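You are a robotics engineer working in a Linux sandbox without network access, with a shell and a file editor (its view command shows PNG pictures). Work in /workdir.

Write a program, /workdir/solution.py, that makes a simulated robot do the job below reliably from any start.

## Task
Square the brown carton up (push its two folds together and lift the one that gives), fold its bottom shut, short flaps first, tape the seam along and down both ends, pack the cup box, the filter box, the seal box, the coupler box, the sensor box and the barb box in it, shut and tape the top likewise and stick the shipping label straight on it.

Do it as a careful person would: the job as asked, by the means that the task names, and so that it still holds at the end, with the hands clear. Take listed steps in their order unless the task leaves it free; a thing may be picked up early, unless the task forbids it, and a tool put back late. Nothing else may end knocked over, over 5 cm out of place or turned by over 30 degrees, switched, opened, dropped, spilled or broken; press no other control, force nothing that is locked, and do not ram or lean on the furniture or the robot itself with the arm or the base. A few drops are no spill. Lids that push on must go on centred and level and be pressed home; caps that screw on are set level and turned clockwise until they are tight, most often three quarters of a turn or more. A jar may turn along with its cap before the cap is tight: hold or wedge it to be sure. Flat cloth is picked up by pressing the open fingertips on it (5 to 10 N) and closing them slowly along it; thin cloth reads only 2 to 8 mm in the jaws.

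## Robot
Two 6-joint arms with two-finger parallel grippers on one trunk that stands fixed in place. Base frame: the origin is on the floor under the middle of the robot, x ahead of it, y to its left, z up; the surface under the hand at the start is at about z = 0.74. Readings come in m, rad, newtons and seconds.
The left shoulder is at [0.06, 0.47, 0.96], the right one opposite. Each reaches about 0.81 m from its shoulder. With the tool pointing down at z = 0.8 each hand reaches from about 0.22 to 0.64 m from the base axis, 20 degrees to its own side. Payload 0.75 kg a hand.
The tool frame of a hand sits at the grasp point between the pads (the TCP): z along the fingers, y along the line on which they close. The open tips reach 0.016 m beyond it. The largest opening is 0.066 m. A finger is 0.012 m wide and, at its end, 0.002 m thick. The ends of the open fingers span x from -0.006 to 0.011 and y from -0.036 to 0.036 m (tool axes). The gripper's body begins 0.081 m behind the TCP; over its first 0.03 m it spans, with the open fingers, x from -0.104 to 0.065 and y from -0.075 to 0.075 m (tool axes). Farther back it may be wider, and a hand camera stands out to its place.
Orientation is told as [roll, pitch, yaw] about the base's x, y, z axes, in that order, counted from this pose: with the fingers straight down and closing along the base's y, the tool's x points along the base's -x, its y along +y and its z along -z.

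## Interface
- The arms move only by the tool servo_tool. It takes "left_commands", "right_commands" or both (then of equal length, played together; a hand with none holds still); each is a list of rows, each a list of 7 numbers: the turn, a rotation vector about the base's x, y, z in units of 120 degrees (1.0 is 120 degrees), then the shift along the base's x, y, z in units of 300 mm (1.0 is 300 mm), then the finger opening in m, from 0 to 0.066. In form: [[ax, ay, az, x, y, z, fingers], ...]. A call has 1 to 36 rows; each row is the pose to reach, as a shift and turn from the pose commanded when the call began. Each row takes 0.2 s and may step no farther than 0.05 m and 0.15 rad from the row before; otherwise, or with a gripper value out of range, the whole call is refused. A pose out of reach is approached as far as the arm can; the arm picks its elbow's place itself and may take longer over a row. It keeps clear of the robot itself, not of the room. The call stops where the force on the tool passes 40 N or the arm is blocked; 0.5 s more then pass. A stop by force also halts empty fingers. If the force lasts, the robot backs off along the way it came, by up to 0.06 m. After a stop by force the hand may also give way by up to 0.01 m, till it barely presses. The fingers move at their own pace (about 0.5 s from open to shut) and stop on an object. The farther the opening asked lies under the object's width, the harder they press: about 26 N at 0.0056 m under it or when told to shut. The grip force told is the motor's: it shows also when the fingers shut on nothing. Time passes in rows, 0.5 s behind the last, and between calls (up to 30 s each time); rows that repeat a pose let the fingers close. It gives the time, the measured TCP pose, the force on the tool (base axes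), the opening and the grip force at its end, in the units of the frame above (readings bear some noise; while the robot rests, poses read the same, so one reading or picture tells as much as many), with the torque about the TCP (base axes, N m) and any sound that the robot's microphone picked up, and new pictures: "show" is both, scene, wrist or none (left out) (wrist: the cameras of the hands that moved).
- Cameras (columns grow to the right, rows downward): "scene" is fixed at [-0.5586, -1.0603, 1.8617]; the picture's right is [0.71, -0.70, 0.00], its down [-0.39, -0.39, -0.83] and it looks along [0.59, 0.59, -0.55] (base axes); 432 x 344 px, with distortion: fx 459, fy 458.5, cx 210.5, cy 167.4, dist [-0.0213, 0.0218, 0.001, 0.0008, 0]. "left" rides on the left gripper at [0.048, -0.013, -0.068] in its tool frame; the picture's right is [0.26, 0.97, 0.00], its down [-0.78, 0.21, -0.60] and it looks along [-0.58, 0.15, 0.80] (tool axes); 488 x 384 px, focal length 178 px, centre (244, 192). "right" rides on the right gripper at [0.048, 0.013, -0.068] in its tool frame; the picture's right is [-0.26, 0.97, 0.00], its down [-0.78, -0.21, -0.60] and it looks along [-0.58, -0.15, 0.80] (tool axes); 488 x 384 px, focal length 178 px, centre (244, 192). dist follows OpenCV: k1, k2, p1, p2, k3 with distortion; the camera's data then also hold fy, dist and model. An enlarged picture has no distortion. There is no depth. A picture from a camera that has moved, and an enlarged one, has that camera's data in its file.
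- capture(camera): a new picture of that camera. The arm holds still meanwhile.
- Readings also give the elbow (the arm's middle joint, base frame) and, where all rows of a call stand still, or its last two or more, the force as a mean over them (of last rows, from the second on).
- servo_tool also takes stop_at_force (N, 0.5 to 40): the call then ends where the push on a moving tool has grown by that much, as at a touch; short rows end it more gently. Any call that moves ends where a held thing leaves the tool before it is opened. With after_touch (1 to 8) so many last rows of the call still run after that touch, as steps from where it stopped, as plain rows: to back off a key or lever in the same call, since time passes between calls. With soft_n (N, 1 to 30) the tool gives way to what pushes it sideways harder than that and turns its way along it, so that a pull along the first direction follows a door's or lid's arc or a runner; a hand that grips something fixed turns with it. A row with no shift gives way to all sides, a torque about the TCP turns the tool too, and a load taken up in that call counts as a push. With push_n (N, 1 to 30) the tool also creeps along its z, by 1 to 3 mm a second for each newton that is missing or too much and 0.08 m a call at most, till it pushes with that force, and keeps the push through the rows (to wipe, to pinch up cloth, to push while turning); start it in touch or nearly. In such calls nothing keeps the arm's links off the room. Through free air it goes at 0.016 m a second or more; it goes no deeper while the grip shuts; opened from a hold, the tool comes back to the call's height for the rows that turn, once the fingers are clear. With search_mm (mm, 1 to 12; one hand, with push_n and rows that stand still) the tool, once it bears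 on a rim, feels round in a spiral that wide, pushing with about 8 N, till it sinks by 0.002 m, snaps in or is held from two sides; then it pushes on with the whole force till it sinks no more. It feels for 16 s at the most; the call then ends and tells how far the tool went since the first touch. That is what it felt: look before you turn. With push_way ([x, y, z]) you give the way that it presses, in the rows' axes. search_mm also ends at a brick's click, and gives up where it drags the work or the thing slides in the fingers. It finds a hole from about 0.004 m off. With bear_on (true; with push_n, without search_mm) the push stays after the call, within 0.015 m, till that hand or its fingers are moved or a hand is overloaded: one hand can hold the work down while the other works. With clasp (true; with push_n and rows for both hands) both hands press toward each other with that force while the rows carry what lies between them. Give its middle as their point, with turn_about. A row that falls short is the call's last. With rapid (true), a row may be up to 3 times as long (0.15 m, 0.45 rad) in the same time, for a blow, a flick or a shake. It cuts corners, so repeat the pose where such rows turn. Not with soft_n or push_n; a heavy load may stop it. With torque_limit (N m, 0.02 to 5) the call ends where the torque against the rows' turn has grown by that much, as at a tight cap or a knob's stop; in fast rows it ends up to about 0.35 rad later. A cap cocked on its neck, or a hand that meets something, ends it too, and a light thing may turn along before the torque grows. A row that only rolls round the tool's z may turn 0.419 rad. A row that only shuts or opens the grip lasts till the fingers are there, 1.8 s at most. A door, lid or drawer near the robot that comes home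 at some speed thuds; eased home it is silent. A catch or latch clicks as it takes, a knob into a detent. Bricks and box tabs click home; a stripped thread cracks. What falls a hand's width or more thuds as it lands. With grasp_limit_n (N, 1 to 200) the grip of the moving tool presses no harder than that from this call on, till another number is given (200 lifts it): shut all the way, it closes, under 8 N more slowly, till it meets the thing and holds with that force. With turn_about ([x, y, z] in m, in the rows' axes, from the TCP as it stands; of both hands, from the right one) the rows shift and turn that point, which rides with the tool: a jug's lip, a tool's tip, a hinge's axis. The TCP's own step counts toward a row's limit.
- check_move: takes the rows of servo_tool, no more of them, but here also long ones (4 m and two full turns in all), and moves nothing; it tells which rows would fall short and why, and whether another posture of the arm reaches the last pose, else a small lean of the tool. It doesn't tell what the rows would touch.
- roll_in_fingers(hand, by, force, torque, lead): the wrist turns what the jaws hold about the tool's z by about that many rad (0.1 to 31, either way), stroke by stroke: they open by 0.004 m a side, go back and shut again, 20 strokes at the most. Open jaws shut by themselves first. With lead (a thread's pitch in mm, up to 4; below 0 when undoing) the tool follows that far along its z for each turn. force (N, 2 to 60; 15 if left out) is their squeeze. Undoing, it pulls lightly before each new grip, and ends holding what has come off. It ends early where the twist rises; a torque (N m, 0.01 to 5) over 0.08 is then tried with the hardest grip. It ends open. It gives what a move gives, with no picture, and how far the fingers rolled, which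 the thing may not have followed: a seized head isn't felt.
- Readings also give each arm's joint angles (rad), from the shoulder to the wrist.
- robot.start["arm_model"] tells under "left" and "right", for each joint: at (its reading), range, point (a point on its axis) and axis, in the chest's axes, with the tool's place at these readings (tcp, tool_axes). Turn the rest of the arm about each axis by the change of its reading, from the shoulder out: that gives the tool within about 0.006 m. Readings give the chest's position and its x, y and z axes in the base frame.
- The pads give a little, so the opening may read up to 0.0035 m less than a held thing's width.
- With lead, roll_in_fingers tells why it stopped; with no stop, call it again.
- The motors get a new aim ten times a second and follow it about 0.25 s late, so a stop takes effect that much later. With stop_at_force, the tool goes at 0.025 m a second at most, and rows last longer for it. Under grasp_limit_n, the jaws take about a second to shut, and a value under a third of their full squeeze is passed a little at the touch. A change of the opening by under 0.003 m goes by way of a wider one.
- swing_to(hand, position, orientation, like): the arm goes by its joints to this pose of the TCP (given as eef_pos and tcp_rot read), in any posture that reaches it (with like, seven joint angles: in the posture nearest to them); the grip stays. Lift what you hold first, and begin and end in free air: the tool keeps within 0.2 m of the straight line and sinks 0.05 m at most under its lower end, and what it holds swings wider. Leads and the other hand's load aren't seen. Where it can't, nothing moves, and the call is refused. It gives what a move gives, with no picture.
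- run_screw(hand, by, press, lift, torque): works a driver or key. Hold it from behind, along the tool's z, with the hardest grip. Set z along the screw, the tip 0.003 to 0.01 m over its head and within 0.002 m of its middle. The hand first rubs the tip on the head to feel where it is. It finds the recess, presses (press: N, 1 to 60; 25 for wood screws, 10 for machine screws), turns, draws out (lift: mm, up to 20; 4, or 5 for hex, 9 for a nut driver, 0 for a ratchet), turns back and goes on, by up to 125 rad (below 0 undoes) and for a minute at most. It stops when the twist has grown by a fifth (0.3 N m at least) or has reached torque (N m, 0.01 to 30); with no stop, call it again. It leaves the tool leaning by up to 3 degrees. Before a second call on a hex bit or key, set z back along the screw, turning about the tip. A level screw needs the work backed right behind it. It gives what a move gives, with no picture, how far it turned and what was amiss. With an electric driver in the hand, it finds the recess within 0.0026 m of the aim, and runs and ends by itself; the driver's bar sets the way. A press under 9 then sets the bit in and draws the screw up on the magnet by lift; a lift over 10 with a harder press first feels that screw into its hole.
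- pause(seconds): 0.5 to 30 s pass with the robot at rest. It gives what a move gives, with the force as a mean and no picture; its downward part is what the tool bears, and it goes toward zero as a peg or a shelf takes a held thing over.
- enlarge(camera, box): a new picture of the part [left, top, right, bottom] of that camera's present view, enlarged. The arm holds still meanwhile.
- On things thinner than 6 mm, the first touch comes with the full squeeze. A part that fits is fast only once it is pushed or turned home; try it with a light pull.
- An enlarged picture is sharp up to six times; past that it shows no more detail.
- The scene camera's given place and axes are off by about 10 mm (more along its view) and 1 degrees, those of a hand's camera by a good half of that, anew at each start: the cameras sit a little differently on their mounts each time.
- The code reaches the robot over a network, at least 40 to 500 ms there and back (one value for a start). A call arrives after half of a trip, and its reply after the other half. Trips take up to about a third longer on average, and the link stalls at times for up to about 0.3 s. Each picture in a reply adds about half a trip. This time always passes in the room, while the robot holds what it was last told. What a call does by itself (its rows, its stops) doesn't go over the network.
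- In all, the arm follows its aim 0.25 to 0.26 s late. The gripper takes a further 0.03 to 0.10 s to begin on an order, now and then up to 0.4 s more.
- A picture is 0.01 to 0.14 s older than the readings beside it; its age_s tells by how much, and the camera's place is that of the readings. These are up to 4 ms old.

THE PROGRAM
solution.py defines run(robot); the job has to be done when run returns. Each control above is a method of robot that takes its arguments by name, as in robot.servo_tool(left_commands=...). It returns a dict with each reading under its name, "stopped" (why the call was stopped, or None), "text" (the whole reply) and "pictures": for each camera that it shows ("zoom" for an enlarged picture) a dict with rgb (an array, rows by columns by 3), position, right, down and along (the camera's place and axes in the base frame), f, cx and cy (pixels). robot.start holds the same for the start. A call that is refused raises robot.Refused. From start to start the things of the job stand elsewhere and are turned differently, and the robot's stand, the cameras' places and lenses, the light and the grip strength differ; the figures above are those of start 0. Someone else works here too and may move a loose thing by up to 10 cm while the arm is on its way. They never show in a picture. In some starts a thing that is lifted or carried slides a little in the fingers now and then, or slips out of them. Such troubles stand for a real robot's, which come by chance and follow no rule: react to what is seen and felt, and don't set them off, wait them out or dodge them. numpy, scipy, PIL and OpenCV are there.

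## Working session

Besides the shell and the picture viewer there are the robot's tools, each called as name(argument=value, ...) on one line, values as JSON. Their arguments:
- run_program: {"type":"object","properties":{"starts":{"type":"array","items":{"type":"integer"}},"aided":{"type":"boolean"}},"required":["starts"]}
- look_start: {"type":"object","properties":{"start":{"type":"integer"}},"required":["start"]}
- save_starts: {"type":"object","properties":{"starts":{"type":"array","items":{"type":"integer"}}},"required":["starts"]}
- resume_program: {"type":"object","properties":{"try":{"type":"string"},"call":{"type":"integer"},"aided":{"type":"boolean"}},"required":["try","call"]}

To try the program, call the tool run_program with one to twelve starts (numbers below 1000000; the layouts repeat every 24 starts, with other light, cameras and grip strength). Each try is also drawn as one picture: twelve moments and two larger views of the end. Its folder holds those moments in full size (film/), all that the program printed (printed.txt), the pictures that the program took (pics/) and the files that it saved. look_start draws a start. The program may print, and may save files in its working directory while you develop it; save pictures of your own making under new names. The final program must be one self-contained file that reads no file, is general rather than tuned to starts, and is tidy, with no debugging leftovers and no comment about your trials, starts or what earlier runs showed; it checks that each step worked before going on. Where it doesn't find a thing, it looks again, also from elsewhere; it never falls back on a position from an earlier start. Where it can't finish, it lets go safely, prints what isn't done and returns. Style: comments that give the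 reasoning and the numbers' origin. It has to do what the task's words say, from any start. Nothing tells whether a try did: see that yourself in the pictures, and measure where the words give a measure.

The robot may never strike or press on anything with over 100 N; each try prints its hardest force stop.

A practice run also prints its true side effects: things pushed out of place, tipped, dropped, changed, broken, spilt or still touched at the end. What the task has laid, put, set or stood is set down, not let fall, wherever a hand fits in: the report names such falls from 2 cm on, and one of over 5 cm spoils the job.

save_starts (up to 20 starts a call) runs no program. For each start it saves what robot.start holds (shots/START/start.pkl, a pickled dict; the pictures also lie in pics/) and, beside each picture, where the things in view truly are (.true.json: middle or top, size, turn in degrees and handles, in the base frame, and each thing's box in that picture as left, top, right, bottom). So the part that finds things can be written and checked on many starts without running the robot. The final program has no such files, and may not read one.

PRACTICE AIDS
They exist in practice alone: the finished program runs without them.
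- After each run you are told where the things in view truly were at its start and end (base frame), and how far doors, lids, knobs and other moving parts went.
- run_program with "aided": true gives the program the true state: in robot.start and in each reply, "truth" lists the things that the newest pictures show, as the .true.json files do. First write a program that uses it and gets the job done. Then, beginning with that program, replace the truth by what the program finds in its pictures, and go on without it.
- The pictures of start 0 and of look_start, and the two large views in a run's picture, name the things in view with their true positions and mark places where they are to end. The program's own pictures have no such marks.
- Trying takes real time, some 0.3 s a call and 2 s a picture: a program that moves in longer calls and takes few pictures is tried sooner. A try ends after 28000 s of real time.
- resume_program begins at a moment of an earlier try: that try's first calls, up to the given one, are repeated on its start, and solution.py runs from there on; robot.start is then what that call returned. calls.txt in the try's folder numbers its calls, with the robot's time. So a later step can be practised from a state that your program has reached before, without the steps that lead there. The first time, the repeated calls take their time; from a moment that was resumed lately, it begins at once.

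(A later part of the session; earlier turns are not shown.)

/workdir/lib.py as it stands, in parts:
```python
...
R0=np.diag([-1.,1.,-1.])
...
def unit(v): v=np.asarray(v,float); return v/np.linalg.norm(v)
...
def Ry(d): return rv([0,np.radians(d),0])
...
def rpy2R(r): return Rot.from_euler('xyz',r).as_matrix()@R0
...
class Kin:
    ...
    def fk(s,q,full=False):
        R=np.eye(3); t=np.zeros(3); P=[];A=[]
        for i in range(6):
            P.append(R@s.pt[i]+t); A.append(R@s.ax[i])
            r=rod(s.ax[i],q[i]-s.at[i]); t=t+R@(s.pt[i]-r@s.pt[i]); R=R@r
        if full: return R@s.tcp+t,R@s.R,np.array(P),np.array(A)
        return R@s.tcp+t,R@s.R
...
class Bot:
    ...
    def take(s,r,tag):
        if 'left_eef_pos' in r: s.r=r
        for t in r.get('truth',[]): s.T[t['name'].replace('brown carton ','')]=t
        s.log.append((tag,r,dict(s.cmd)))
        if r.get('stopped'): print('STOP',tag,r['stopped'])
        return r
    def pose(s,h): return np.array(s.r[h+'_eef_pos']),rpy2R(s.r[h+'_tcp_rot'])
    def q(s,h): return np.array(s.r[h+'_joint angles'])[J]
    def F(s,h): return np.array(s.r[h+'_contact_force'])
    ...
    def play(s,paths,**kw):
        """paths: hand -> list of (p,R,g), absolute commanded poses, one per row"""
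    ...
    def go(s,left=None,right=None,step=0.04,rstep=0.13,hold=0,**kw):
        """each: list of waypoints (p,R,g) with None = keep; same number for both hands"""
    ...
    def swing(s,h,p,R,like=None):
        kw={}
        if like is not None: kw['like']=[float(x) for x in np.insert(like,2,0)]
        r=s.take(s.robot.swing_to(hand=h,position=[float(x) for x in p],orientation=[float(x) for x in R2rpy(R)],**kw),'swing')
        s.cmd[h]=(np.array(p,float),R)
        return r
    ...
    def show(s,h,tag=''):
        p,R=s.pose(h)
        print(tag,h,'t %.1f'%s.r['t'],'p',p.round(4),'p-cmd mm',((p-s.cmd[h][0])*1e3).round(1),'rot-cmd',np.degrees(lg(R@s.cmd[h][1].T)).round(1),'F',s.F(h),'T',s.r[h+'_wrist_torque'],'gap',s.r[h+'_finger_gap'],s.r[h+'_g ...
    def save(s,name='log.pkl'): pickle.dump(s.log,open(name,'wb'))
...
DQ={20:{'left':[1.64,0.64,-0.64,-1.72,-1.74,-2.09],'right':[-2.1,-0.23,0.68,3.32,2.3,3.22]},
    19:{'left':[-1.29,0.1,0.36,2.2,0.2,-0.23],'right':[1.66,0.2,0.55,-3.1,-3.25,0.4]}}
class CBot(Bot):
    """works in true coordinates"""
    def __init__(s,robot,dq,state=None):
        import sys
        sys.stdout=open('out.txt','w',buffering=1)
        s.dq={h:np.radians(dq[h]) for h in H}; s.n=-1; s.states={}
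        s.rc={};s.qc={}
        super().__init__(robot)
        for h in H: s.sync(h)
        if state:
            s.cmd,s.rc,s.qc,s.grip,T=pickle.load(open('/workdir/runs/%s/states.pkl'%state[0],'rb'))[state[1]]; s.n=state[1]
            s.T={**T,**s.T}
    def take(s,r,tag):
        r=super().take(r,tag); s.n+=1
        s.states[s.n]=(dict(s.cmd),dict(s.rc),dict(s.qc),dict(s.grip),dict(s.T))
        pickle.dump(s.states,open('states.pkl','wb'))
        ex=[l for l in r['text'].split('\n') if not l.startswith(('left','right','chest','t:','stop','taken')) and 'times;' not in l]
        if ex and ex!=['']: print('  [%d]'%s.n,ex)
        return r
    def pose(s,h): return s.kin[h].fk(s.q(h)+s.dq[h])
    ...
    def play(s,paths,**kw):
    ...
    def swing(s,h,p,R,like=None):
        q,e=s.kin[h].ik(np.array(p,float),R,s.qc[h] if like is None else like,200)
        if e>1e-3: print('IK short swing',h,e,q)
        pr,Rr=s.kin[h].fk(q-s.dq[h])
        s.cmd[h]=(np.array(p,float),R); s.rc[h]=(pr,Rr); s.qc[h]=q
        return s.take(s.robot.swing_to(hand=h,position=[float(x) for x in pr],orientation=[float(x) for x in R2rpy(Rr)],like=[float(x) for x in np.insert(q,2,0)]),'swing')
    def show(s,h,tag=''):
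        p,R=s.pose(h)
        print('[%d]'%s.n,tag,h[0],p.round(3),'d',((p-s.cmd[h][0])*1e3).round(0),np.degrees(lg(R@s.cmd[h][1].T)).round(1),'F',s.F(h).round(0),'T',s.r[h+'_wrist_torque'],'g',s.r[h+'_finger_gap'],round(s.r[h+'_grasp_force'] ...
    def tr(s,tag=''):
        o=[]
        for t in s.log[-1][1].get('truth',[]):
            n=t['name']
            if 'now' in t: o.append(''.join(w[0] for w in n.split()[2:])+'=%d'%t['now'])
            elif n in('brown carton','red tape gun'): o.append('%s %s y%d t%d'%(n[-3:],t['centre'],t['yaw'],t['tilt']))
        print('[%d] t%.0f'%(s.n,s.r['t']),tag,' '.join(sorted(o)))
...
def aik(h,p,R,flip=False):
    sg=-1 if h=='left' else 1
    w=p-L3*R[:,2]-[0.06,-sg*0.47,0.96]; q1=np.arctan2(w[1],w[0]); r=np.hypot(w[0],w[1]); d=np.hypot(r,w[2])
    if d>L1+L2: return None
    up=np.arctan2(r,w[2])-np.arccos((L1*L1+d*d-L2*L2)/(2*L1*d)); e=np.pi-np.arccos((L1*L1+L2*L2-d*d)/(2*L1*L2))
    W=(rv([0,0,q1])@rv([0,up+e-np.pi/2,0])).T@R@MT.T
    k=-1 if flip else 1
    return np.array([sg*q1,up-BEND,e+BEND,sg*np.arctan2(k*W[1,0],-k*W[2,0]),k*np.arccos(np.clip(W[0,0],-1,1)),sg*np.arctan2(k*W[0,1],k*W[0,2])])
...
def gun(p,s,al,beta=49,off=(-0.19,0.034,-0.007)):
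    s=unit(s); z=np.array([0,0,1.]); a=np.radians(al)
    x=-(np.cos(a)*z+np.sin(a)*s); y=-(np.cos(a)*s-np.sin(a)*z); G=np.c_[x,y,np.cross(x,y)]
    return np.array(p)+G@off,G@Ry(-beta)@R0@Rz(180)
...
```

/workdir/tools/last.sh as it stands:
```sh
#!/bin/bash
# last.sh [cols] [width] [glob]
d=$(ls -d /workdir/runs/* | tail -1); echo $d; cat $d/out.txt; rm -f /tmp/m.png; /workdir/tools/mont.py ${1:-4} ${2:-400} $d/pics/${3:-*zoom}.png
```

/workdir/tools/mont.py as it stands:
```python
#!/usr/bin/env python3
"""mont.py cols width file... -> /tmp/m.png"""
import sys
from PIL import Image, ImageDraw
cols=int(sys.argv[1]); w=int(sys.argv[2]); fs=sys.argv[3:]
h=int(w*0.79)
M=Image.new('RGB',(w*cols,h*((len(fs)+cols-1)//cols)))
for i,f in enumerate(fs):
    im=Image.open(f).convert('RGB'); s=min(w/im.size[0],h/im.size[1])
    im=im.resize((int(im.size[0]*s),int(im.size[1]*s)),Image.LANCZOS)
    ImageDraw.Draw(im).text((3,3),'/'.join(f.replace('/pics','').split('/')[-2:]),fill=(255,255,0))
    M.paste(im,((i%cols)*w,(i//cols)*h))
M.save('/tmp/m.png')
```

resume_program(try="014_start20", call=10, aided=true)

```text
start 20: the program ran to its end; ended at 78 s after 21 calls; force stops 0; side effects: tape gun is still touched; picture: runs/016_start20/film.png
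truly, at the start (base frame, m): brown carton middle [0.409, 0.059, 0.742], turned -74.0 degrees; cup box middle [0.599, 0.407, 0.765], turned 135.0 degrees; brown carton inside top [0.369, 0.047, 0.823], turned -74.0 degrees; filter box middle [0.535, 0.478, 0.765], turned 128.0 degrees; seal box middle [0.539, 0.354, 0.765], turned 130.0 degrees; coupler box middle [0.475, 0.425, 0.765], turned 137.0 degrees; sensor box middle [0.479, 0.3, 0.765], turned 136.0 degrees; barb box middle [0.416, 0.372, 0.765], turned 129.0 degrees; shipping label middle [0.409, -0.455, 0.815], turned -89.0 degrees; brown carton front bottom flap middle [0.324, 0.034, 0.742], turned to 0.0 degrees (shut 90.0, open 0.0); brown carton left bottom flap middle [0.319, 0.064, 0.748], turned to 0.0 degrees (shut 90.0, open 0.0); brown carton back bottom flap middle [0.369, -0.119, 0.751], turned to 0.0 degrees (shut 90.0, open 0.0); brown carton left wall middle [0.401, 0.088, 0.748], turned to 2.0 degrees (shut 90.0, open 0.0); brown carton back wall middle [0.454, -0.094, 0.751], turned to 178.0 degrees (shut 90.0, open 0.0); parts board middle [0.513, 0.395, 0.744], turned 132.0 degrees; brown carton left top flap middle [0.482, 0.112, 0.748], turned to 0.0 degrees (shut 90.0, open 0.0)
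truly, at the end (base frame, m): cup box middle [0.599, 0.407, 0.765], turned 135.0 degrees; brown carton inside top [0.369, 0.047, 0.823], turned -74.0 degrees; filter box middle [0.535, 0.478, 0.765], turned 128.0 degrees; seal box middle [0.539, 0.354, 0.765], turned 130.0 degrees; coupler box middle [0.475, 0.425, 0.765], turned 137.0 degrees; sensor box middle [0.479, 0.3, 0.765], turned 136.0 degrees; barb box middle [0.416, 0.372, 0.765], turned 129.0 degrees; shipping label middle [0.409, -0.455, 0.815], turned -89.0 degrees; red tape gun middle [0.442, -0.099, 0.908], turned -179.0 degrees; brown carton left wall middle [0.401, 0.088, 0.748], turned to 2.0 degrees (shut 90.0, open 0.0); brown carton left top flap middle [0.482, 0.112, 0.748], turned to 0.0 degrees (shut 90.0, open 0.0); brown carton front top flap middle [0.495, 0.084, 0.742], turned to 0.0 degrees (shut 90.0, open 0.0); brown carton left bottom flap middle [0.319, 0.064, 0.748], turned to 0.0 degrees (shut 90.0, open 0.0); brown carton front bottom flap middle [0.324, 0.034, 0.742], turned to 0.1 degrees (shut 90.0, open 0.0); brown carton back wall middle [0.454, -0.094, 0.751], turned to 178.0 degrees (shut 90.0, open 0.0); brown carton back bottom flap middle [0.369, -0.119, 0.751], turned to 0.4 degrees (shut 90.0, open 0.0)
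truly, parts that move: brown carton front bottom flap turns from 90 (shut) to 0 (open) degrees: 0 at the start, 0 to 0.1 on the way, 0.1 at the end; brown carton left bottom flap turns from 90 (shut) to 0 (open) degrees: 0 at the start, 0 to 0 on the way, 0 at the end; brown carton back bottom flap turns from 90 (shut) to 0 (open) degrees: 0 at the start, 0 to 0.4 on the way, 0.4 at the end; brown carton left wall turns from 90 (shut) to 0 (open) degrees: 2 at the start, 2 to 2 on the way, 2 at the end; brown carton back wall turns from 90 (shut) to 0 (open) degrees: 178 at the start, 178 to 178 on the way, 178 at the end; brown carton left top flap turns from 90 (shut) to 0 (open) degrees: 0 at the start, 0 to 0 on the way, 0 at the end; brown carton front top flap turns from 90 (shut) to 0 (open) degrees: 0 at the start, 0 to 0 on the way, 0 at the end; brown carton back top flap turns from 90 (shut) to 0 (open) degrees: 0 at the start, 0 to 0.4 on the way, 0.3 at the end
```

```bash
cd /workdir && tools/last.sh 4 400
```

```text
/workdir/runs/016_start20
[12] down r [ 0.5   -0.093  0.947] d [ 3. -0. 20.] [0.9 0.3 0.5] F [-0.  1. 11.] T [-0.16, 0.03, -0.01] g 0.022 28
[13] 0.02 r [ 0.487 -0.097  0.947] d [10. -4. 19.] [ 0.6 -0.3  0.1] F [4. 1. 9.] T [0.07, -0.48, 0.03] g 0.022 28
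[13] t41  btf=0 bw=178 fbf=0 ftf=0 gun [0.522, -0.1, 0.912] y5 t91 lbf=0 ltf=0 lw=2
[14] 0.05 r [ 0.458 -0.097  0.947] d [11. -4. 19.] [ 0.8 -0.6  0.5] F [ 4.  0. 10.] T [-0.06, -0.48, 0.01] g 0.022 28
[14] t42  btf=0 bw=178 fbf=0 ftf=0 gun [0.494, -0.101, 0.913] y6 t92 lbf=0 ltf=0 lw=2
[15] 0.09 r [ 0.417 -0.096  0.948] d [10. -3. 20.] [ 0.7 -0.6  0.5] F [ 4.  1. 10.] T [0.04, -0.54, 0.01] g 0.022 28
[15] t44  bbf=0 bw=178 fbf=0 ftf=0 gun [0.453, -0.1, 0.913] y5 t91 lbf=0 ltf=0 lw=2
[16] up r [ 0.384 -0.099  0.978] d [ -3.  -6. -18.] [-2.7  3.8  1. ] F [ 1.  0. -8.] T [0.06, 0.07, -0.06] g 0.022 28
[17] t47  bbf=0 bw=178 fbf=0 ftf=0 gun [0.417, -0.105, 0.941] y-3 t88 lbf=0 ltf=0 lw=2
[19] down r [ 0.564 -0.091  0.944] d [ 0.  2. 17.] [1.7 1.8 0.3] F [ 4.  1. 11.] T [0.03, 0.69, 0.03] g 0.022 29
[20] 0.02 r [ 0.551 -0.098  0.945] d [ 7. -5. 18.] [ 1.7  1.3 -0.7] F [ 7.  2. 10.] T [0.04, 0.46, -0.03] g 0.0221 28
[20] t56  btf=0 bw=178 fbf=0 ftf=0 gun [0.568, -0.101, 0.901] y-168 t89 lbf=0 ltf=0 lw=2
[21] 0.05 r [ 0.521 -0.097  0.944] d [ 7. -4. 17.] [ 1.7  1.5 -0.8] F [ 5.  1. 12.] T [-0.06, 0.51, 0.01] g 0.0221 28
[21] t58  btf=0 bw=178 fbf=0 ftf=0 gun [0.539, -0.101, 0.9] y-169 t89 lbf=0 ltf=0 lw=2
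[22] 0.09 r [ 0.481 -0.097  0.944] d [ 7. -4. 17.] [ 1.7  1.3 -0.9] F [ 4.  1. 11.] T [0.03, 0.5, 0.0] g 0.0221 28
[22] t60  btf=0 bw=178 fbf=0 ftf=0 gun [0.499, -0.103, 0.901] y-169 t89 lbf=0 ltf=0 lw=2
[23] up r [ 0.453 -0.099  0.974] d [ -1.  -6. -21.] [-1.9  4.   1.1] F [ 2.  1. -6.] T [0.04, -0.04, 0.02] g 0.022 28
[24] t62  btf=0 bw=178 fbf=0 ftf=0 gun [0.47, -0.105, 0.929] y-155 t87 lbf=0 ltf=0 lw=2
IK short right 0.1001 [ 0.36  1.02  0.47  0.74  1.66 -0.98]
IK short right 0.0989 [ 0.36  1.08  0.47  0.74  1.58 -1.05]
[26] down r [ 0.549 -0.094  0.921] d [-92.  -1.  26.] [ 1.7 -9.2 -1.5] F [ 7.  1. 12.] T [-0.14, 1.44, 0.16] g 0.0233 28
IK short right 0.0798 [ 0.37  1.08  0.47  0.76  1.58 -1.04]
[27] 0.02 r [ 0.534 -0.096  0.921] d [-88.  -3.  26.] [ 1.8 -9.3 -2.6] F [ 7.  1. 11.] T [-0.09, 1.37, 0.1] g 0.0233 28
[27] t71  btf=0 bw=178 fbf=0 ftf=0 gun [0.535, -0.1, 0.874] y177 t90 lbf=0 ltf=0 lw=2
IK short right 0.0641 [ 0.39  1.08  0.47  0.78  1.58 -1.02]
[28] 0.05 r [ 0.503 -0.095  0.92 ] d [-89.  -2.  25.] [ 1.6 -9.1 -3.1] F [ 6.  1. 11.] T [-0.01, 1.37, 0.08] g 0.0233 28
[28] t73  btf=0 bw=178 fbf=0 ftf=0 gun [0.504, -0.099, 0.875] y177 t90 lbf=0 ltf=0 lw=2
IK short right 0.0427 [ 0.42  1.11  0.46  0.81  1.58 -0.99]
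[29] 0.09 r [ 0.463 -0.091  0.921] d [-88.   2.  26.] [ 1.8 -9.3 -3.4] F [ 6.  1. 11.] T [-0.01, 1.45, 0.08] g 0.0233 28
[29] t75  btf=0 bw=178 fbf=0 ftf=0 gun [0.465, -0.096, 0.875] y176 t90 lbf=0 ltf=0 lw=2
IK short right 0.0291 [ 0.43  1.09  0.3   0.83  1.71 -0.84]
[30] up r [ 0.436 -0.092  0.954] d [-95.   1.  -8.] [-0.9 -8.6 -0.9] F [ 2.  1. -6.] T [0.1, -0.04, 0.0] g 0.0219 28
[31] t78  bbf=0 bw=178 fbf=0 ftf=0 gun [0.442, -0.099, 0.908] y-179 t90 lbf=0 ltf=0 lw=2
```

View /tmp/m.png

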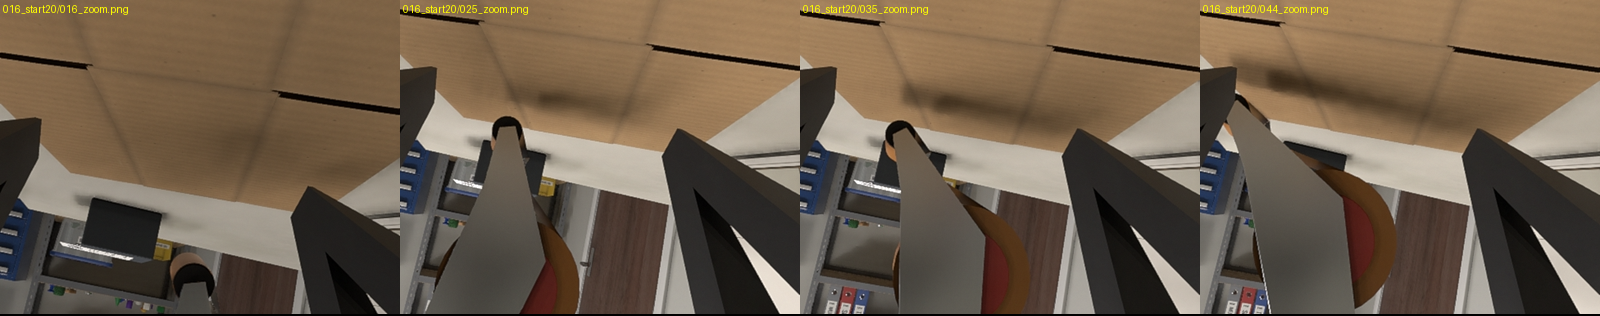

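```bash
cd /workdir && cat runs/014_start20/out.txt | tail -12; cat > solution.py <<'E'
import sys
sys.path.insert(0,"/workdir")
from lib import *
def run(robot):
    b=CBot(robot,DQ[20],('014_start20',10))
    def rep(t): b.show('right',t); b.take(robot.enlarge(camera='left',box=[150,90,390,280]),'z'); b.tr()
    s=unit([-1,0,0]); p=np.array([0.43,-0.1,0.765])
    al=20
    b.go(right=[gun(p+0.05*up,s,al)],step=0.02)
    b.go(right=[gun(p-0.028*up,s,al)],step=0.006,hold=5); b.show('right','down')
    b.go(right=gun(p-0.09*s-0.028*up,s,al),step=0.006); b.show('right'); b.tr()
    b.go(right=gun(p-0.09*s+0.04*up,s,al),step=0.006); rep('up')
    pl,Rl=b.cmd['left']; b.go(left=(pl+[0,0.17,0],Rl))
    s=unit([-0.961,-0.276,0]); p=np.array([0.401,0.088,0.762])-0.02*s
    for al in (10,50):
        b.go(right=[gun(p+0.05*up,s,al)],step=0.02)
        b.go(right=[gun(p-0.028*up,s,al)],step=0.006,hold=5); b.show('right','down')
        for k in (0.02,0.05,0.09):
            b.go(right=gun(p+k*s-0.028*up,s,al),step=0.006); b.show('right',k); b.tr()
        b.go(right=gun(p+0.09*s+0.04*up,s,al),step=0.006); rep('up')
E
```

```text
[13] 0.04 r [ 0.413 -0.096  0.95 ] d [ 6. -3.  7.] [-0.1  1.2  0.5] F [4. 2. 4.] T [0.17, -0.22, -0.01] g 0.0219 28
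[13] t40  bbf=0 bw=178 fbf=0 ftf=0 gun [0.447, -0.09, 0.913] y41 t104 lbf=0 ltf=0 lw=2
[14] 0.08 r [ 0.372 -0.096  0.951] d [ 5. -3.  8.] [0.1 1.3 0.8] F [3. 2. 4.] T [0.2, -0.21, 0.0] g 0.0219 28
[14] t42  bbf=0 bw=178 fbf=0 ftf=0 gun [0.406, -0.09, 0.914] y41 t104 lbf=0 ltf=0 lw=2
[15] 0.12 r [ 0.33  -0.094  0.951] d [ 3. -1.  8.] [-0.1  1.5  0.8] F [4. 2. 3.] T [0.21, -0.16, -0.01] g 0.0219 28
[15] t44  bbf=0 bw=178 fbf=0 ftf=0 gun [0.364, -0.09, 0.914] y41 t104 lbf=0 ltf=0 lw=2
[15]  r [ 0.33  -0.094  0.951] d [ 3. -1.  8.] [-0.1  1.5  0.8] F [4. 2. 3.] T [0.21, -0.16, -0.01] g 0.0219 28
[16] t44  bbf=0 bw=178 fbf=0 ftf=0 gun [0.364, -0.09, 0.914] y41 t104 lbf=0 ltf=0 lw=2
[17] up r [ 0.296 -0.097  0.978] d [-1. -4. -7.] [-2.1  2.3  1.4] F [ 4.  3. -5.] T [-0.06, 0.17, 0.01] g 0.0219 28
[18] t46  btf=0 bw=178 fbf=0 ftf=0 gun [0.33, -0.093, 0.94] y40 t102 lbf=0 ltf=0 lw=2
[19] up2 r [ 0.265 -0.096  1.016] d [-2. -3. -9.] [-2.1  2.6  1.3] F [ 2.  0. -6.] T [-0.01, 0.16, 0.05] g 0.0219 28
[20] t48  btf=0 bw=178 fbf=0 ftf=0 gun [0.299, -0.093, 0.978] y40 t102 lbf=0 ltf=0 lw=2
```

resume_program(try="014_start20", call=10, aided=true)

```text
start 20: the program ran to its end; ended at 73 s after 20 calls; force stops 0; side effects: tape gun is still touched; picture: runs/017_start20/film.png
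truly, at the start (base frame, m): brown carton middle [0.409, 0.059, 0.742], turned -74.0 degrees; cup box middle [0.599, 0.407, 0.765], turned 135.0 degrees; brown carton inside top [0.369, 0.047, 0.823], turned -74.0 degrees; filter box middle [0.535, 0.478, 0.765], turned 128.0 degrees; seal box middle [0.539, 0.354, 0.765], turned 130.0 degrees; coupler box middle [0.475, 0.425, 0.765], turned 137.0 degrees; sensor box middle [0.479, 0.3, 0.765], turned 136.0 degrees; barb box middle [0.416, 0.372, 0.765], turned 129.0 degrees; shipping label middle [0.409, -0.455, 0.815], turned -89.0 degrees; brown carton front bottom flap middle [0.324, 0.034, 0.742], turned to 0.0 degrees (shut 90.0, open 0.0); brown carton left bottom flap middle [0.319, 0.064, 0.748], turned to 0.0 degrees (shut 90.0, open 0.0); brown carton back bottom flap middle [0.369, -0.119, 0.751], turned to 0.0 degrees (shut 90.0, open 0.0); brown carton left wall middle [0.401, 0.088, 0.748], turned to 2.0 degrees (shut 90.0, open 0.0); brown carton back wall middle [0.454, -0.094, 0.751], turned to 178.0 degrees (shut 90.0, open 0.0); parts board middle [0.513, 0.395, 0.744], turned 132.0 degrees; brown carton left top flap middle [0.482, 0.112, 0.748], turned to 0.0 degrees (shut 90.0, open 0.0)
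truly, at the end (base frame, m): brown carton middle [0.409, 0.059, 0.742], turned -74.0 degrees; cup box middle [0.599, 0.407, 0.765], turned 135.0 degrees; brown carton inside top [0.369, 0.047, 0.823], turned -74.0 degrees; filter box middle [0.535, 0.478, 0.765], turned 128.0 degrees; seal box middle [0.539, 0.354, 0.765], turned 130.0 degrees; coupler box middle [0.475, 0.425, 0.765], turned 137.0 degrees; sensor box middle [0.479, 0.3, 0.765], turned 136.0 degrees; shipping label middle [0.409, -0.455, 0.815], turned -89.0 degrees; red tape gun middle [0.265, 0.036, 0.979], turned 10.0 degrees; parts board middle [0.513, 0.395, 0.744], turned 132.0 degrees; brown carton left top flap middle [0.482, 0.112, 0.748], turned to 0.0 degrees (shut 90.0, open 0.0); brown carton left wall middle [0.401, 0.088, 0.748], turned to 2.0 degrees (shut 90.0, open 0.0); brown carton front top flap middle [0.495, 0.084, 0.742], turned to 0.0 degrees (shut 90.0, open 0.0); brown carton left bottom flap middle [0.319, 0.064, 0.748], turned to 0.3 degrees (shut 90.0, open 0.0); brown carton front bottom flap middle [0.324, 0.034, 0.742], turned to 0.0 degrees (shut 90.0, open 0.0); brown carton back bottom flap middle [0.369, -0.119, 0.751], turned to 0.0 degrees (shut 90.0, open 0.0)
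truly, parts that move: brown carton front bottom flap turns from 90 (shut) to 0 (open) degrees: 0 at the start, 0 to 0.1 on the way, 0 at the end; brown carton left bottom flap turns from 90 (shut) to 0 (open) degrees: 0 at the start, 0 to 0.3 on the way, 0.3 at the end; brown carton back bottom flap turns from 90 (shut) to 0 (open) degrees: 0 at the start, 0 to 0 on the way, 0 at the end; brown carton left wall turns from 90 (shut) to 0 (open) degrees: 2 at the start, 2 to 2 on the way, 2 at the end; brown carton back wall turns from 90 (shut) to 0 (open) degrees: 178 at the start, 178 to 178 on the way, 178 at the end; brown carton left top flap turns from 90 (shut) to 0 (open) degrees: 0 at the start, 0 to 0 on the way, 0 at the end; brown carton front top flap turns from 90 (shut) to 0 (open) degrees: 0 at the start, 0 to 0 on the way, 0 at the end; brown carton back top flap turns from 90 (shut) to 0 (open) degrees: 0 at the start, 0 to 0.3 on the way, 0.3 at the end
```

```bash
cd /workdir && tools/last.sh 4 400
```

```text
/workdir/runs/017_start20
[12] down r [ 0.4   -0.092  0.949] d [ 3.  1. 22.] [1.2 0.3 0.8] F [-1.  0. 12.] T [-0.15, 0.02, 0.01] g 0.022 28
[13]  r [ 0.484 -0.087  0.947] d [-3.  6. 20.] [1.2 0.2 1.6] F [-4. -2. 10.] T [0.03, -0.07, -0.07] g 0.022 28
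[13] t43  btf=0 bw=178 fbf=0 ftf=0 gun [0.519, -0.09, 0.913] y5 t91 lbf=0 ltf=0 lw=2
[14] up r [ 0.48  -0.095  0.97 ] d [ -7.  -2. -26.] [-2.3  4.4  1.4] F [ 1.  0. -7.] T [0.02, 0.13, -0.02] g 0.022 28
[15] t46  btf=0 bw=178 fbf=0 ftf=0 gun [0.513, -0.099, 0.933] y-3 t88 lbf=0 ltf=0 lw=2
[18] down r [0.418 0.098 0.949] d [-1. -2. 22.] [1.7 0.9 0.2] F [-4. -4. 10.] T [0.16, 0.29, -0.08] g 0.0218 28
[19] 0.02 r [0.407 0.091 0.95 ] d [ 7. -4. 23.] [ 1.7  0.  -0.2] F [ 4.  5. 10.] T [0.11, -0.08, 0.06] g 0.0216 28
[19] t56  bw=178 fbf=0 ftf=0 gun [0.433, 0.091, 0.91] y2 t87 lbf=0 ltf=0 lw=2
[20] 0.05 r [0.379 0.082 0.949] d [ 8. -4. 22.] [ 1.6  0.1 -0.5] F [ 5.  4. 11.] T [0.02, -0.08, 0.05] g 0.0215 28
[20] t58  bw=178 fbf=0 ftf=0 gun [0.406, 0.081, 0.91] y2 t87 lbf=0 ltf=0 lw=2
[21] 0.09 r [0.34  0.071 0.949] d [ 8. -4. 22.] [ 1.5 -0.  -0.3] F [ 4.  3. 12.] T [0.04, -0.02, 0.02] g 0.0215 28
[21] t60  bbf=0 fbf=0 ftf=0 gun [0.367, 0.07, 0.91] y1 t87 lbf=0 ltf=0 lw=2
[22] up r [0.334 0.064 0.968] d [  2. -12. -27.] [-3.5  2.6  0.7] F [ 0.  0. -6.] T [0.11, 0.06, -0.02] g 0.0215 28
[23] t63  fbf=0 ftf=0 gun [0.359, 0.06, 0.928] y-30 t83 lbf=0 ltf=0 lw=2 ton [0.409, 0.059, 0.742] y-74 t0
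[25] down r [0.301 0.059 0.944] d [ 1. -7. 62.] [-4.   6.   0.8] F [ 2.  4. -5.] T [-0.06, 0.35, 0.0] g 0.0215 28
[26] 0.02 r [0.283 0.053 0.942] d [ 3. -8. 59.] [-4.1  5.9  1.1] F [ 1.  4. -5.] T [-0.1, 0.29, 0.07] g 0.0215 27
[26] t67  fbf=0 ftf=0 gun [0.326, 0.057, 0.925] y10 t85 lbf=0 ltf=0 lw=2 ton [0.409, 0.059, 0.742] y-74 t0
[27] 0.05 r [0.254 0.047 0.946] d [ 3. -5. 64.] [-3.2  5.6  0.9] F [ 2.  4. -6.] T [-0.02, 0.32, 0.04] g 0.0215 28
[27] t68  fbf=0 ftf=0 gun [0.298, 0.049, 0.928] y10 t85 lbf=0 ltf=0 lw=2 ton [0.409, 0.059, 0.742] y-74 t0
[28] 0.09 r [0.216 0.036 0.948] d [ 3. -5. 66.] [-3.5  5.1  0.9] F [ 2.  5. -7.] T [-0.1, 0.27, 0.04] g 0.0215 28
[28] t70  fbf=0 ftf=0 gun [0.261, 0.037, 0.93] y10 t85 lbf=0 ltf=0 lw=2 ton [0.409, 0.059, 0.742] y-74 t0
[29] up r [0.22  0.035 0.997] d [ 7. -6. 47.] [-2.1  3.9 -0.2] F [ 1.  0. -5.] T [-0.02, 0.27, 0.03] g 0.0215 28
[30] t73  fbf=0 ftf=0 gun [0.265, 0.036, 0.979] y10 t86 lbf=0 ltf=0 lw=2 ton [0.409, 0.059, 0.742] y-74 t0
```

View /tmp/m.png

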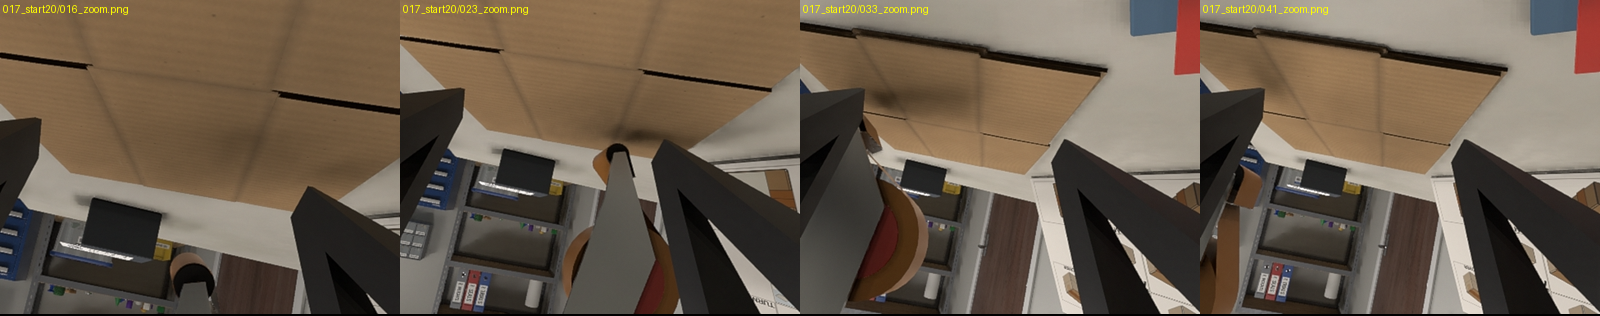

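```bash
cd /workdir && python -c "
from PIL import Image
a=Image.open('runs/017_start20/pics/033_zoom.png').crop((0,70,160,260)).resize((640,760),Image.LANCZOS)
b=Image.open('runs/017_start20/pics/041_zoom.png').crop((0,120,160,310)).resize((640,760),Image.LANCZOS)
m=Image.new('RGB',(1280,760)); m.paste(a,(0,0)); m.paste(b,(640,0)); m.resize((960,570)).save('/tmp/m.png')"
```

```text
(no output)
```

View /tmp/m.png

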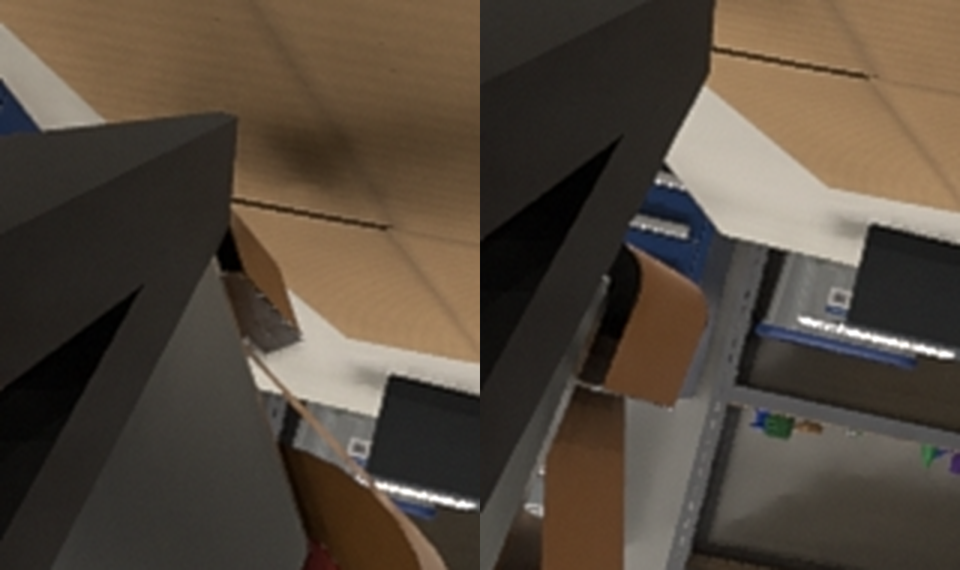

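```bash
cd /workdir
python - <<'E'
s=open('lib.py').read()
s=s.replace("        sys.stdout=open('out.txt','w',buffering=1)\n","        sys.stdout=open('out.txt','w',buffering=1)\n        import shutil; shutil.copy('/workdir/solution.py','sol.py')\n")
open('lib.py','w').write(s)
E
cat > solution.py <<'E'
import sys
sys.path.insert(0,"/workdir")
from lib import *
def run(robot):
    b=CBot(robot,DQ[20]); h='right'
    def rep(t):
        p,R=b.pose(h)
        print('%-8s t%5.1f'%(t,b.r['t']),((b.q(h)+b.dq[h]-b.qc[h])*1e3).round(0),((p-b.cmd[h][0])*1e3).round(1),b.F(h))
    R=Ry(-20)@R0
    rep('start'); b.go(right=(None,),hold=4); rep('hold'); b.go(right=(None,),hold=30); rep('hold')
    p=np.array([0.40,-0.1,0.85])
    b.go(right=(p,R,0.0)); rep('moved')
    for k in (0,4,10,30): b.go(right=(None,),hold=k); rep('hold')
    for d in ([0,0,.05],[0,0,-.05],[0,.05,0],[0,-.05,0]):
        p=p+d
        b.go(right=(p,),step=0.02); rep(str(d))
        b.take(robot.pause(seconds=5),'p'); rep('pause')
        b.go(right=(None,),hold=25); rep('hold')
    p=np.array([0.40,-0.1,0.74])
    b.go(right=(p,),step=0.01); rep('press')
    for k in (10,30): b.go(right=(None,),hold=k); rep('hold')
    b.take(robot.pause(seconds=10),'p'); rep('pause')
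    b.go(right=(p+0.08*up,),step=0.01); rep('up')
    for k in (10,30): b.go(right=(None,),hold=k); rep('hold')
    b.take(robot.pause(seconds=10),'p'); rep('pause')
    b.go(right=(p+0.13*up,),step=0.01); rep('up')
    b.go(right=(p+0.08*up,),step=0.01); rep('down')
E
```

```text
(no output)
```

run_program(starts=[20], aided=true)

```text
start 20: the program ran to its end; ended at 121 s after 29 calls; force stops 0; side effects: none; picture: runs/018_start20/film.png
truly, at the start (base frame, m): brown carton middle [0.409, 0.059, 0.742], turned -74.0 degrees; cup box middle [0.599, 0.407, 0.765], turned 135.0 degrees; brown carton inside top [0.369, 0.047, 0.823], turned -74.0 degrees; filter box middle [0.535, 0.478, 0.765], turned 128.0 degrees; seal box middle [0.539, 0.354, 0.765], turned 130.0 degrees; coupler box middle [0.475, 0.425, 0.765], turned 137.0 degrees; sensor box middle [0.479, 0.3, 0.765], turned 136.0 degrees; barb box middle [0.416, 0.372, 0.765], turned 129.0 degrees; shipping label middle [0.409, -0.455, 0.815], turned -89.0 degrees; brown carton front bottom flap middle [0.324, 0.034, 0.742], turned to 0.0 degrees (shut 90.0, open 0.0); brown carton left bottom flap middle [0.319, 0.064, 0.748], turned to 0.0 degrees (shut 90.0, open 0.0); brown carton back bottom flap middle [0.369, -0.119, 0.751], turned to 0.0 degrees (shut 90.0, open 0.0); brown carton left wall middle [0.401, 0.088, 0.748], turned to 2.0 degrees (shut 90.0, open 0.0); brown carton back wall middle [0.454, -0.094, 0.751], turned to 178.0 degrees (shut 90.0, open 0.0); parts board middle [0.513, 0.395, 0.744], turned 132.0 degrees; brown carton left top flap middle [0.482, 0.112, 0.748], turned to 0.0 degrees (shut 90.0, open 0.0)
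truly, at the end (base frame, m): brown carton middle [0.413, 0.059, 0.742], turned -75.0 degrees; cup box middle [0.599, 0.407, 0.765], turned 135.0 degrees; brown carton inside top [0.372, 0.048, 0.823], turned -75.0 degrees; filter box middle [0.535, 0.478, 0.765], turned 128.0 degrees; seal box middle [0.539, 0.354, 0.765], turned 130.0 degrees; coupler box middle [0.475, 0.425, 0.765], turned 137.0 degrees; sensor box middle [0.479, 0.3, 0.765], turned 136.0 degrees; barb box middle [0.416, 0.372, 0.765], turned 129.0 degrees; shipping label middle [0.409, -0.455, 0.815], turned -89.0 degrees; brown carton back bottom flap middle [0.369, -0.118, 0.751], turned to 0.3 degrees (shut 90.0, open 0.0); brown carton back wall middle [0.455, -0.095, 0.751], turned to 178.0 degrees (shut 90.0, open 0.0); brown carton back top flap middle [0.54, -0.072, 0.751], turned to 0.0 degrees (shut 90.0, open 0.0); brown carton front bottom flap middle [0.327, 0.036, 0.742], turned to 0.0 degrees (shut 90.0, open 0.0); red tape gun middle [0.438, -0.277, 0.769], turned 9.0 degrees; brown carton left bottom flap middle [0.323, 0.066, 0.748], turned to 0.0 degrees (shut 90.0, open 0.0); brown carton left wall middle [0.405, 0.088, 0.748], turned to 2.0 degrees (shut 90.0, open 0.0)
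truly, parts that move: brown carton front bottom flap turns from 90 (shut) to 0 (open) degrees: 0 at the start, 0 to 0 on the way, 0 at the end; brown carton left bottom flap turns from 90 (shut) to 0 (open) degrees: 0 at the start, 0 to 0 on the way, 0 at the end; brown carton back bottom flap turns from 90 (shut) to 0 (open) degrees: 0 at the start, 0 to 0.3 on the way, 0.3 at the end; brown carton left wall turns from 90 (shut) to 0 (open) degrees: 2 at the start, 2 to 2 on the way, 2 at the end; brown carton back wall turns from 90 (shut) to 0 (open) degrees: 178 at the start, 178 to 178 on the way, 178 at the end; brown carton left top flap turns from 90 (shut) to 0 (open) degrees: 0 at the start, 0 to 0 on the way, 0 at the end; brown carton back top flap turns from 90 (shut) to 0 (open) degrees: 0 at the start, 0 to 0 on the way, 0 at the end; brown carton front top flap turns from 90 (shut) to 0 (open) degrees: 0 at the start, 0 to 0 on the way, 0 at the end
```

```bash
cd /workdir && cat $(ls -d runs/*|tail -1)/out.txt
```

```text
start    t  0.0 [0. 0. 0. 0. 0. 0.] [0. 0. 0.] [ 0.1 -0.3 -0.4]
hold     t  1.6 [ 0.  0.  0. -2.  2.  0.] [ 0.2 -0.5  0. ] [-0.5 -0.6 -1.3]
hold     t  8.4 [ 2.  0. -2. -2.  2.  0.] [-0.6  0.2  0.6] [-0.6 -1.4 -1. ]
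moved    t 10.1 [  2. -22.   3.  22.   5. -25.] [-3.2  2.1  8.8] [ 1.2 -0.8  1.3]
hold     t 10.9 [  2. -21.   7.  18.  -0. -23.] [-3.1  1.6  7.5] [-0.3  0.5  2. ]
hold     t 12.5 [  2. -21.   7.  18.  -0. -23.] [-3.1  1.6  7.5] [-0.3  0.4  1.9]
hold     t 15.2 [ -0. -21.   8.  18.  -0. -23.] [-2.6  0.7  7.2] [0.3 0.2 0.9]
hold     t 22.0 [ -0. -19.  10.  18.  -0. -23.] [-3.1 -0.   5.6] [-0.1 -0.5  1.1]
[0, 0, 0.05] t 23.2 [ -0.   2.  28.  11. -12. -12.] [ -5.6  -4.1 -10. ] [-0.6  0.2 -2.7]
pause    t 28.8 [ -2.  -1.  26.  13. -10. -12.] [-4.8 -4.3 -8.1] [ 1.3  1.4 -3.2]
hold     t 34.5 [ -2.  -3.  24.  13. -10. -14.] [-4.4 -3.7 -6.5] [ 1.2  1.8 -1.4]
[0, 0, -0.05] t 35.7 [ -2. -28.  20.  11. -13. -20.] [-1.9 -0.8  7.7] [-0.8  0.7  2.2]
pause    t 41.3 [ -2. -26.  22.   9. -14. -20.] [-2.1 -1.4  6.3] [-0.8  0.2  0.7]
hold     t 47.1 [ -2. -24.  24.   9. -16. -18.] [-2.5 -1.8  4.7] [-1.  -0.8  0.5]
[0, 0.05, 0] t 48.3 [ -7. -30.  49.   4. -24. -13.] [-2.5 -7.9  1.2] [-1.8 -4.5  0.2]
pause    t 53.8 [ -7. -27.  44.   4. -23. -11.] [-1.9 -7.1  1.1] [-2.4 -3.8 -0.1]
hold     t 59.6 [ -7. -27.  41.   4. -23. -11.] [-1.3 -6.3  2. ] [-1.1 -2.6  1.4]
[0, -0.05, 0] t 60.8 [ -0.  -1.  17.  11.  -9. -11.] [-4.1 -2.4 -4.9] [ 2.3  2.9 -2.3]
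pause    t 66.3 [ -0.  -5.  22.  11. -11. -13.] [-4.7 -3.  -4.3] [ 1.8  3.1 -2.3]
hold     t 72.1 [ -2.  -7.  22.  11. -13. -13.] [-3.7 -3.1 -3.3] [ 0.9  2.9 -0.9]
press    t 74.9 [ -2. -74.  37.  -4. -11. -10.] [ 2.2  1.9 28.1] [-7.7 -8.  25.7]
hold     t 77.7 [ -2. -72.  37.  -6. -11. -10.] [ 2.1  1.5 27.1] [-7.7 -7.6 25.2]
hold     t 84.5 [ -2. -72.  34.  -6. -11. -10.] [ 2.8  2.5 27.9] [-7.2 -6.8 24. ]
pause    t 95.0 [ -2. -70.  32.  -6. -12.  -8.] [ 3.1  3.  27.5] [-5.7 -6.9 25.4]
up       t 97.2 [ -5.  -3.  35.   8. -13. -11.] [-5.5 -8.6 -8.4] [-0.9  0.8 -1.9]
hold     t100.0 [ -4.  -3.  34.   8. -12. -12.] [-5.7 -8.1 -8.1] [ 0.7 -0.6 -3.4]
hold     t106.8 [ -4.  -7.  30.  10. -12. -12.] [-4.8 -6.4 -5.1] [ 0.3  0.7 -2.6]
pause    t117.3 [ -4.  -8.  28.  10. -10. -12.] [-4.4 -6.1 -4.1] [ 1.   0.7 -0.8]
up       t119.1 [ -4.  -6.  40.   9. -22. -17.] [-5.6 -7.  -9.1] [-1.3 -0.2 -2.7]
down     t120.9 [ -4. -31.  25.  -1. -12.  -7.] [-0.4 -2.8  8.7] [0.5 0.7 2. ]
```

```bash
cd /workdir && cat > solution.py <<'E'
import sys
sys.path.insert(0,"/workdir")
from lib import *
def run(robot):
    b=CBot(robot,{h:[0]*6 for h in H}); rng=np.random.default_rng(1); D=[]
    for h,y in zip(H,(.3,-.3)):
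        p=np.array([.42,y,1.0]); R=Ry(-20)@R0
        b.swing(h,p,R,like=aik(h,p,R))
    def ok(h,q):
        p,R=b.kin[h].fk(q); sg=1 if h=='left' else -1
        w=p-0.2*R[:,2]
        return .3<p[0]<.56 and .12<sg*p[1]<.5 and sg*w[1]>.12 and .93<p[2]<1.2 and w[2]>.98 and R[2,2]<0 and .4<q[4]<2.0 and .4<q[2]<2.4 and abs(q[3])<1.3 and abs(q[5])<1.6
    for n in range(260):
        paths={}; tq={}
        for h in H:
            for _ in range(1000):
                sc=rng.choice([0,.01,.03,.1,.25],6,p=[.1,.15,.2,.3,.25]) if n>80 else np.full(6,.3)
                q=b.qc[h]+sc*rng.uniform(.4,1,6)*rng.choice([-1,1],6)
                if ok(h,q): break
            else: q=b.qc[h]
            tq[h]=q
        k=int(max(np.abs(tq[h]-b.qc[h]).sum() for h in H)/0.08)+2
        for h in H: paths[h]=[(*b.kin[h].fk(b.qc[h]+(tq[h]-b.qc[h])*i/k),0.066) for i in range(1,k+1)]
        r=b.play(paths)
        D.append({h:(b.qc[h].copy(),b.q(h),b.F(h),np.array(r[h+'_wrist_torque']),r['t'],np.array(r[h+'_eef_pos']),rpy2R(r[h+'_tcp_rot'])) for h in H})
    pickle.dump((D,b.kin),open('fr.pkl','wb'))
E
```

```text
(no output)
```

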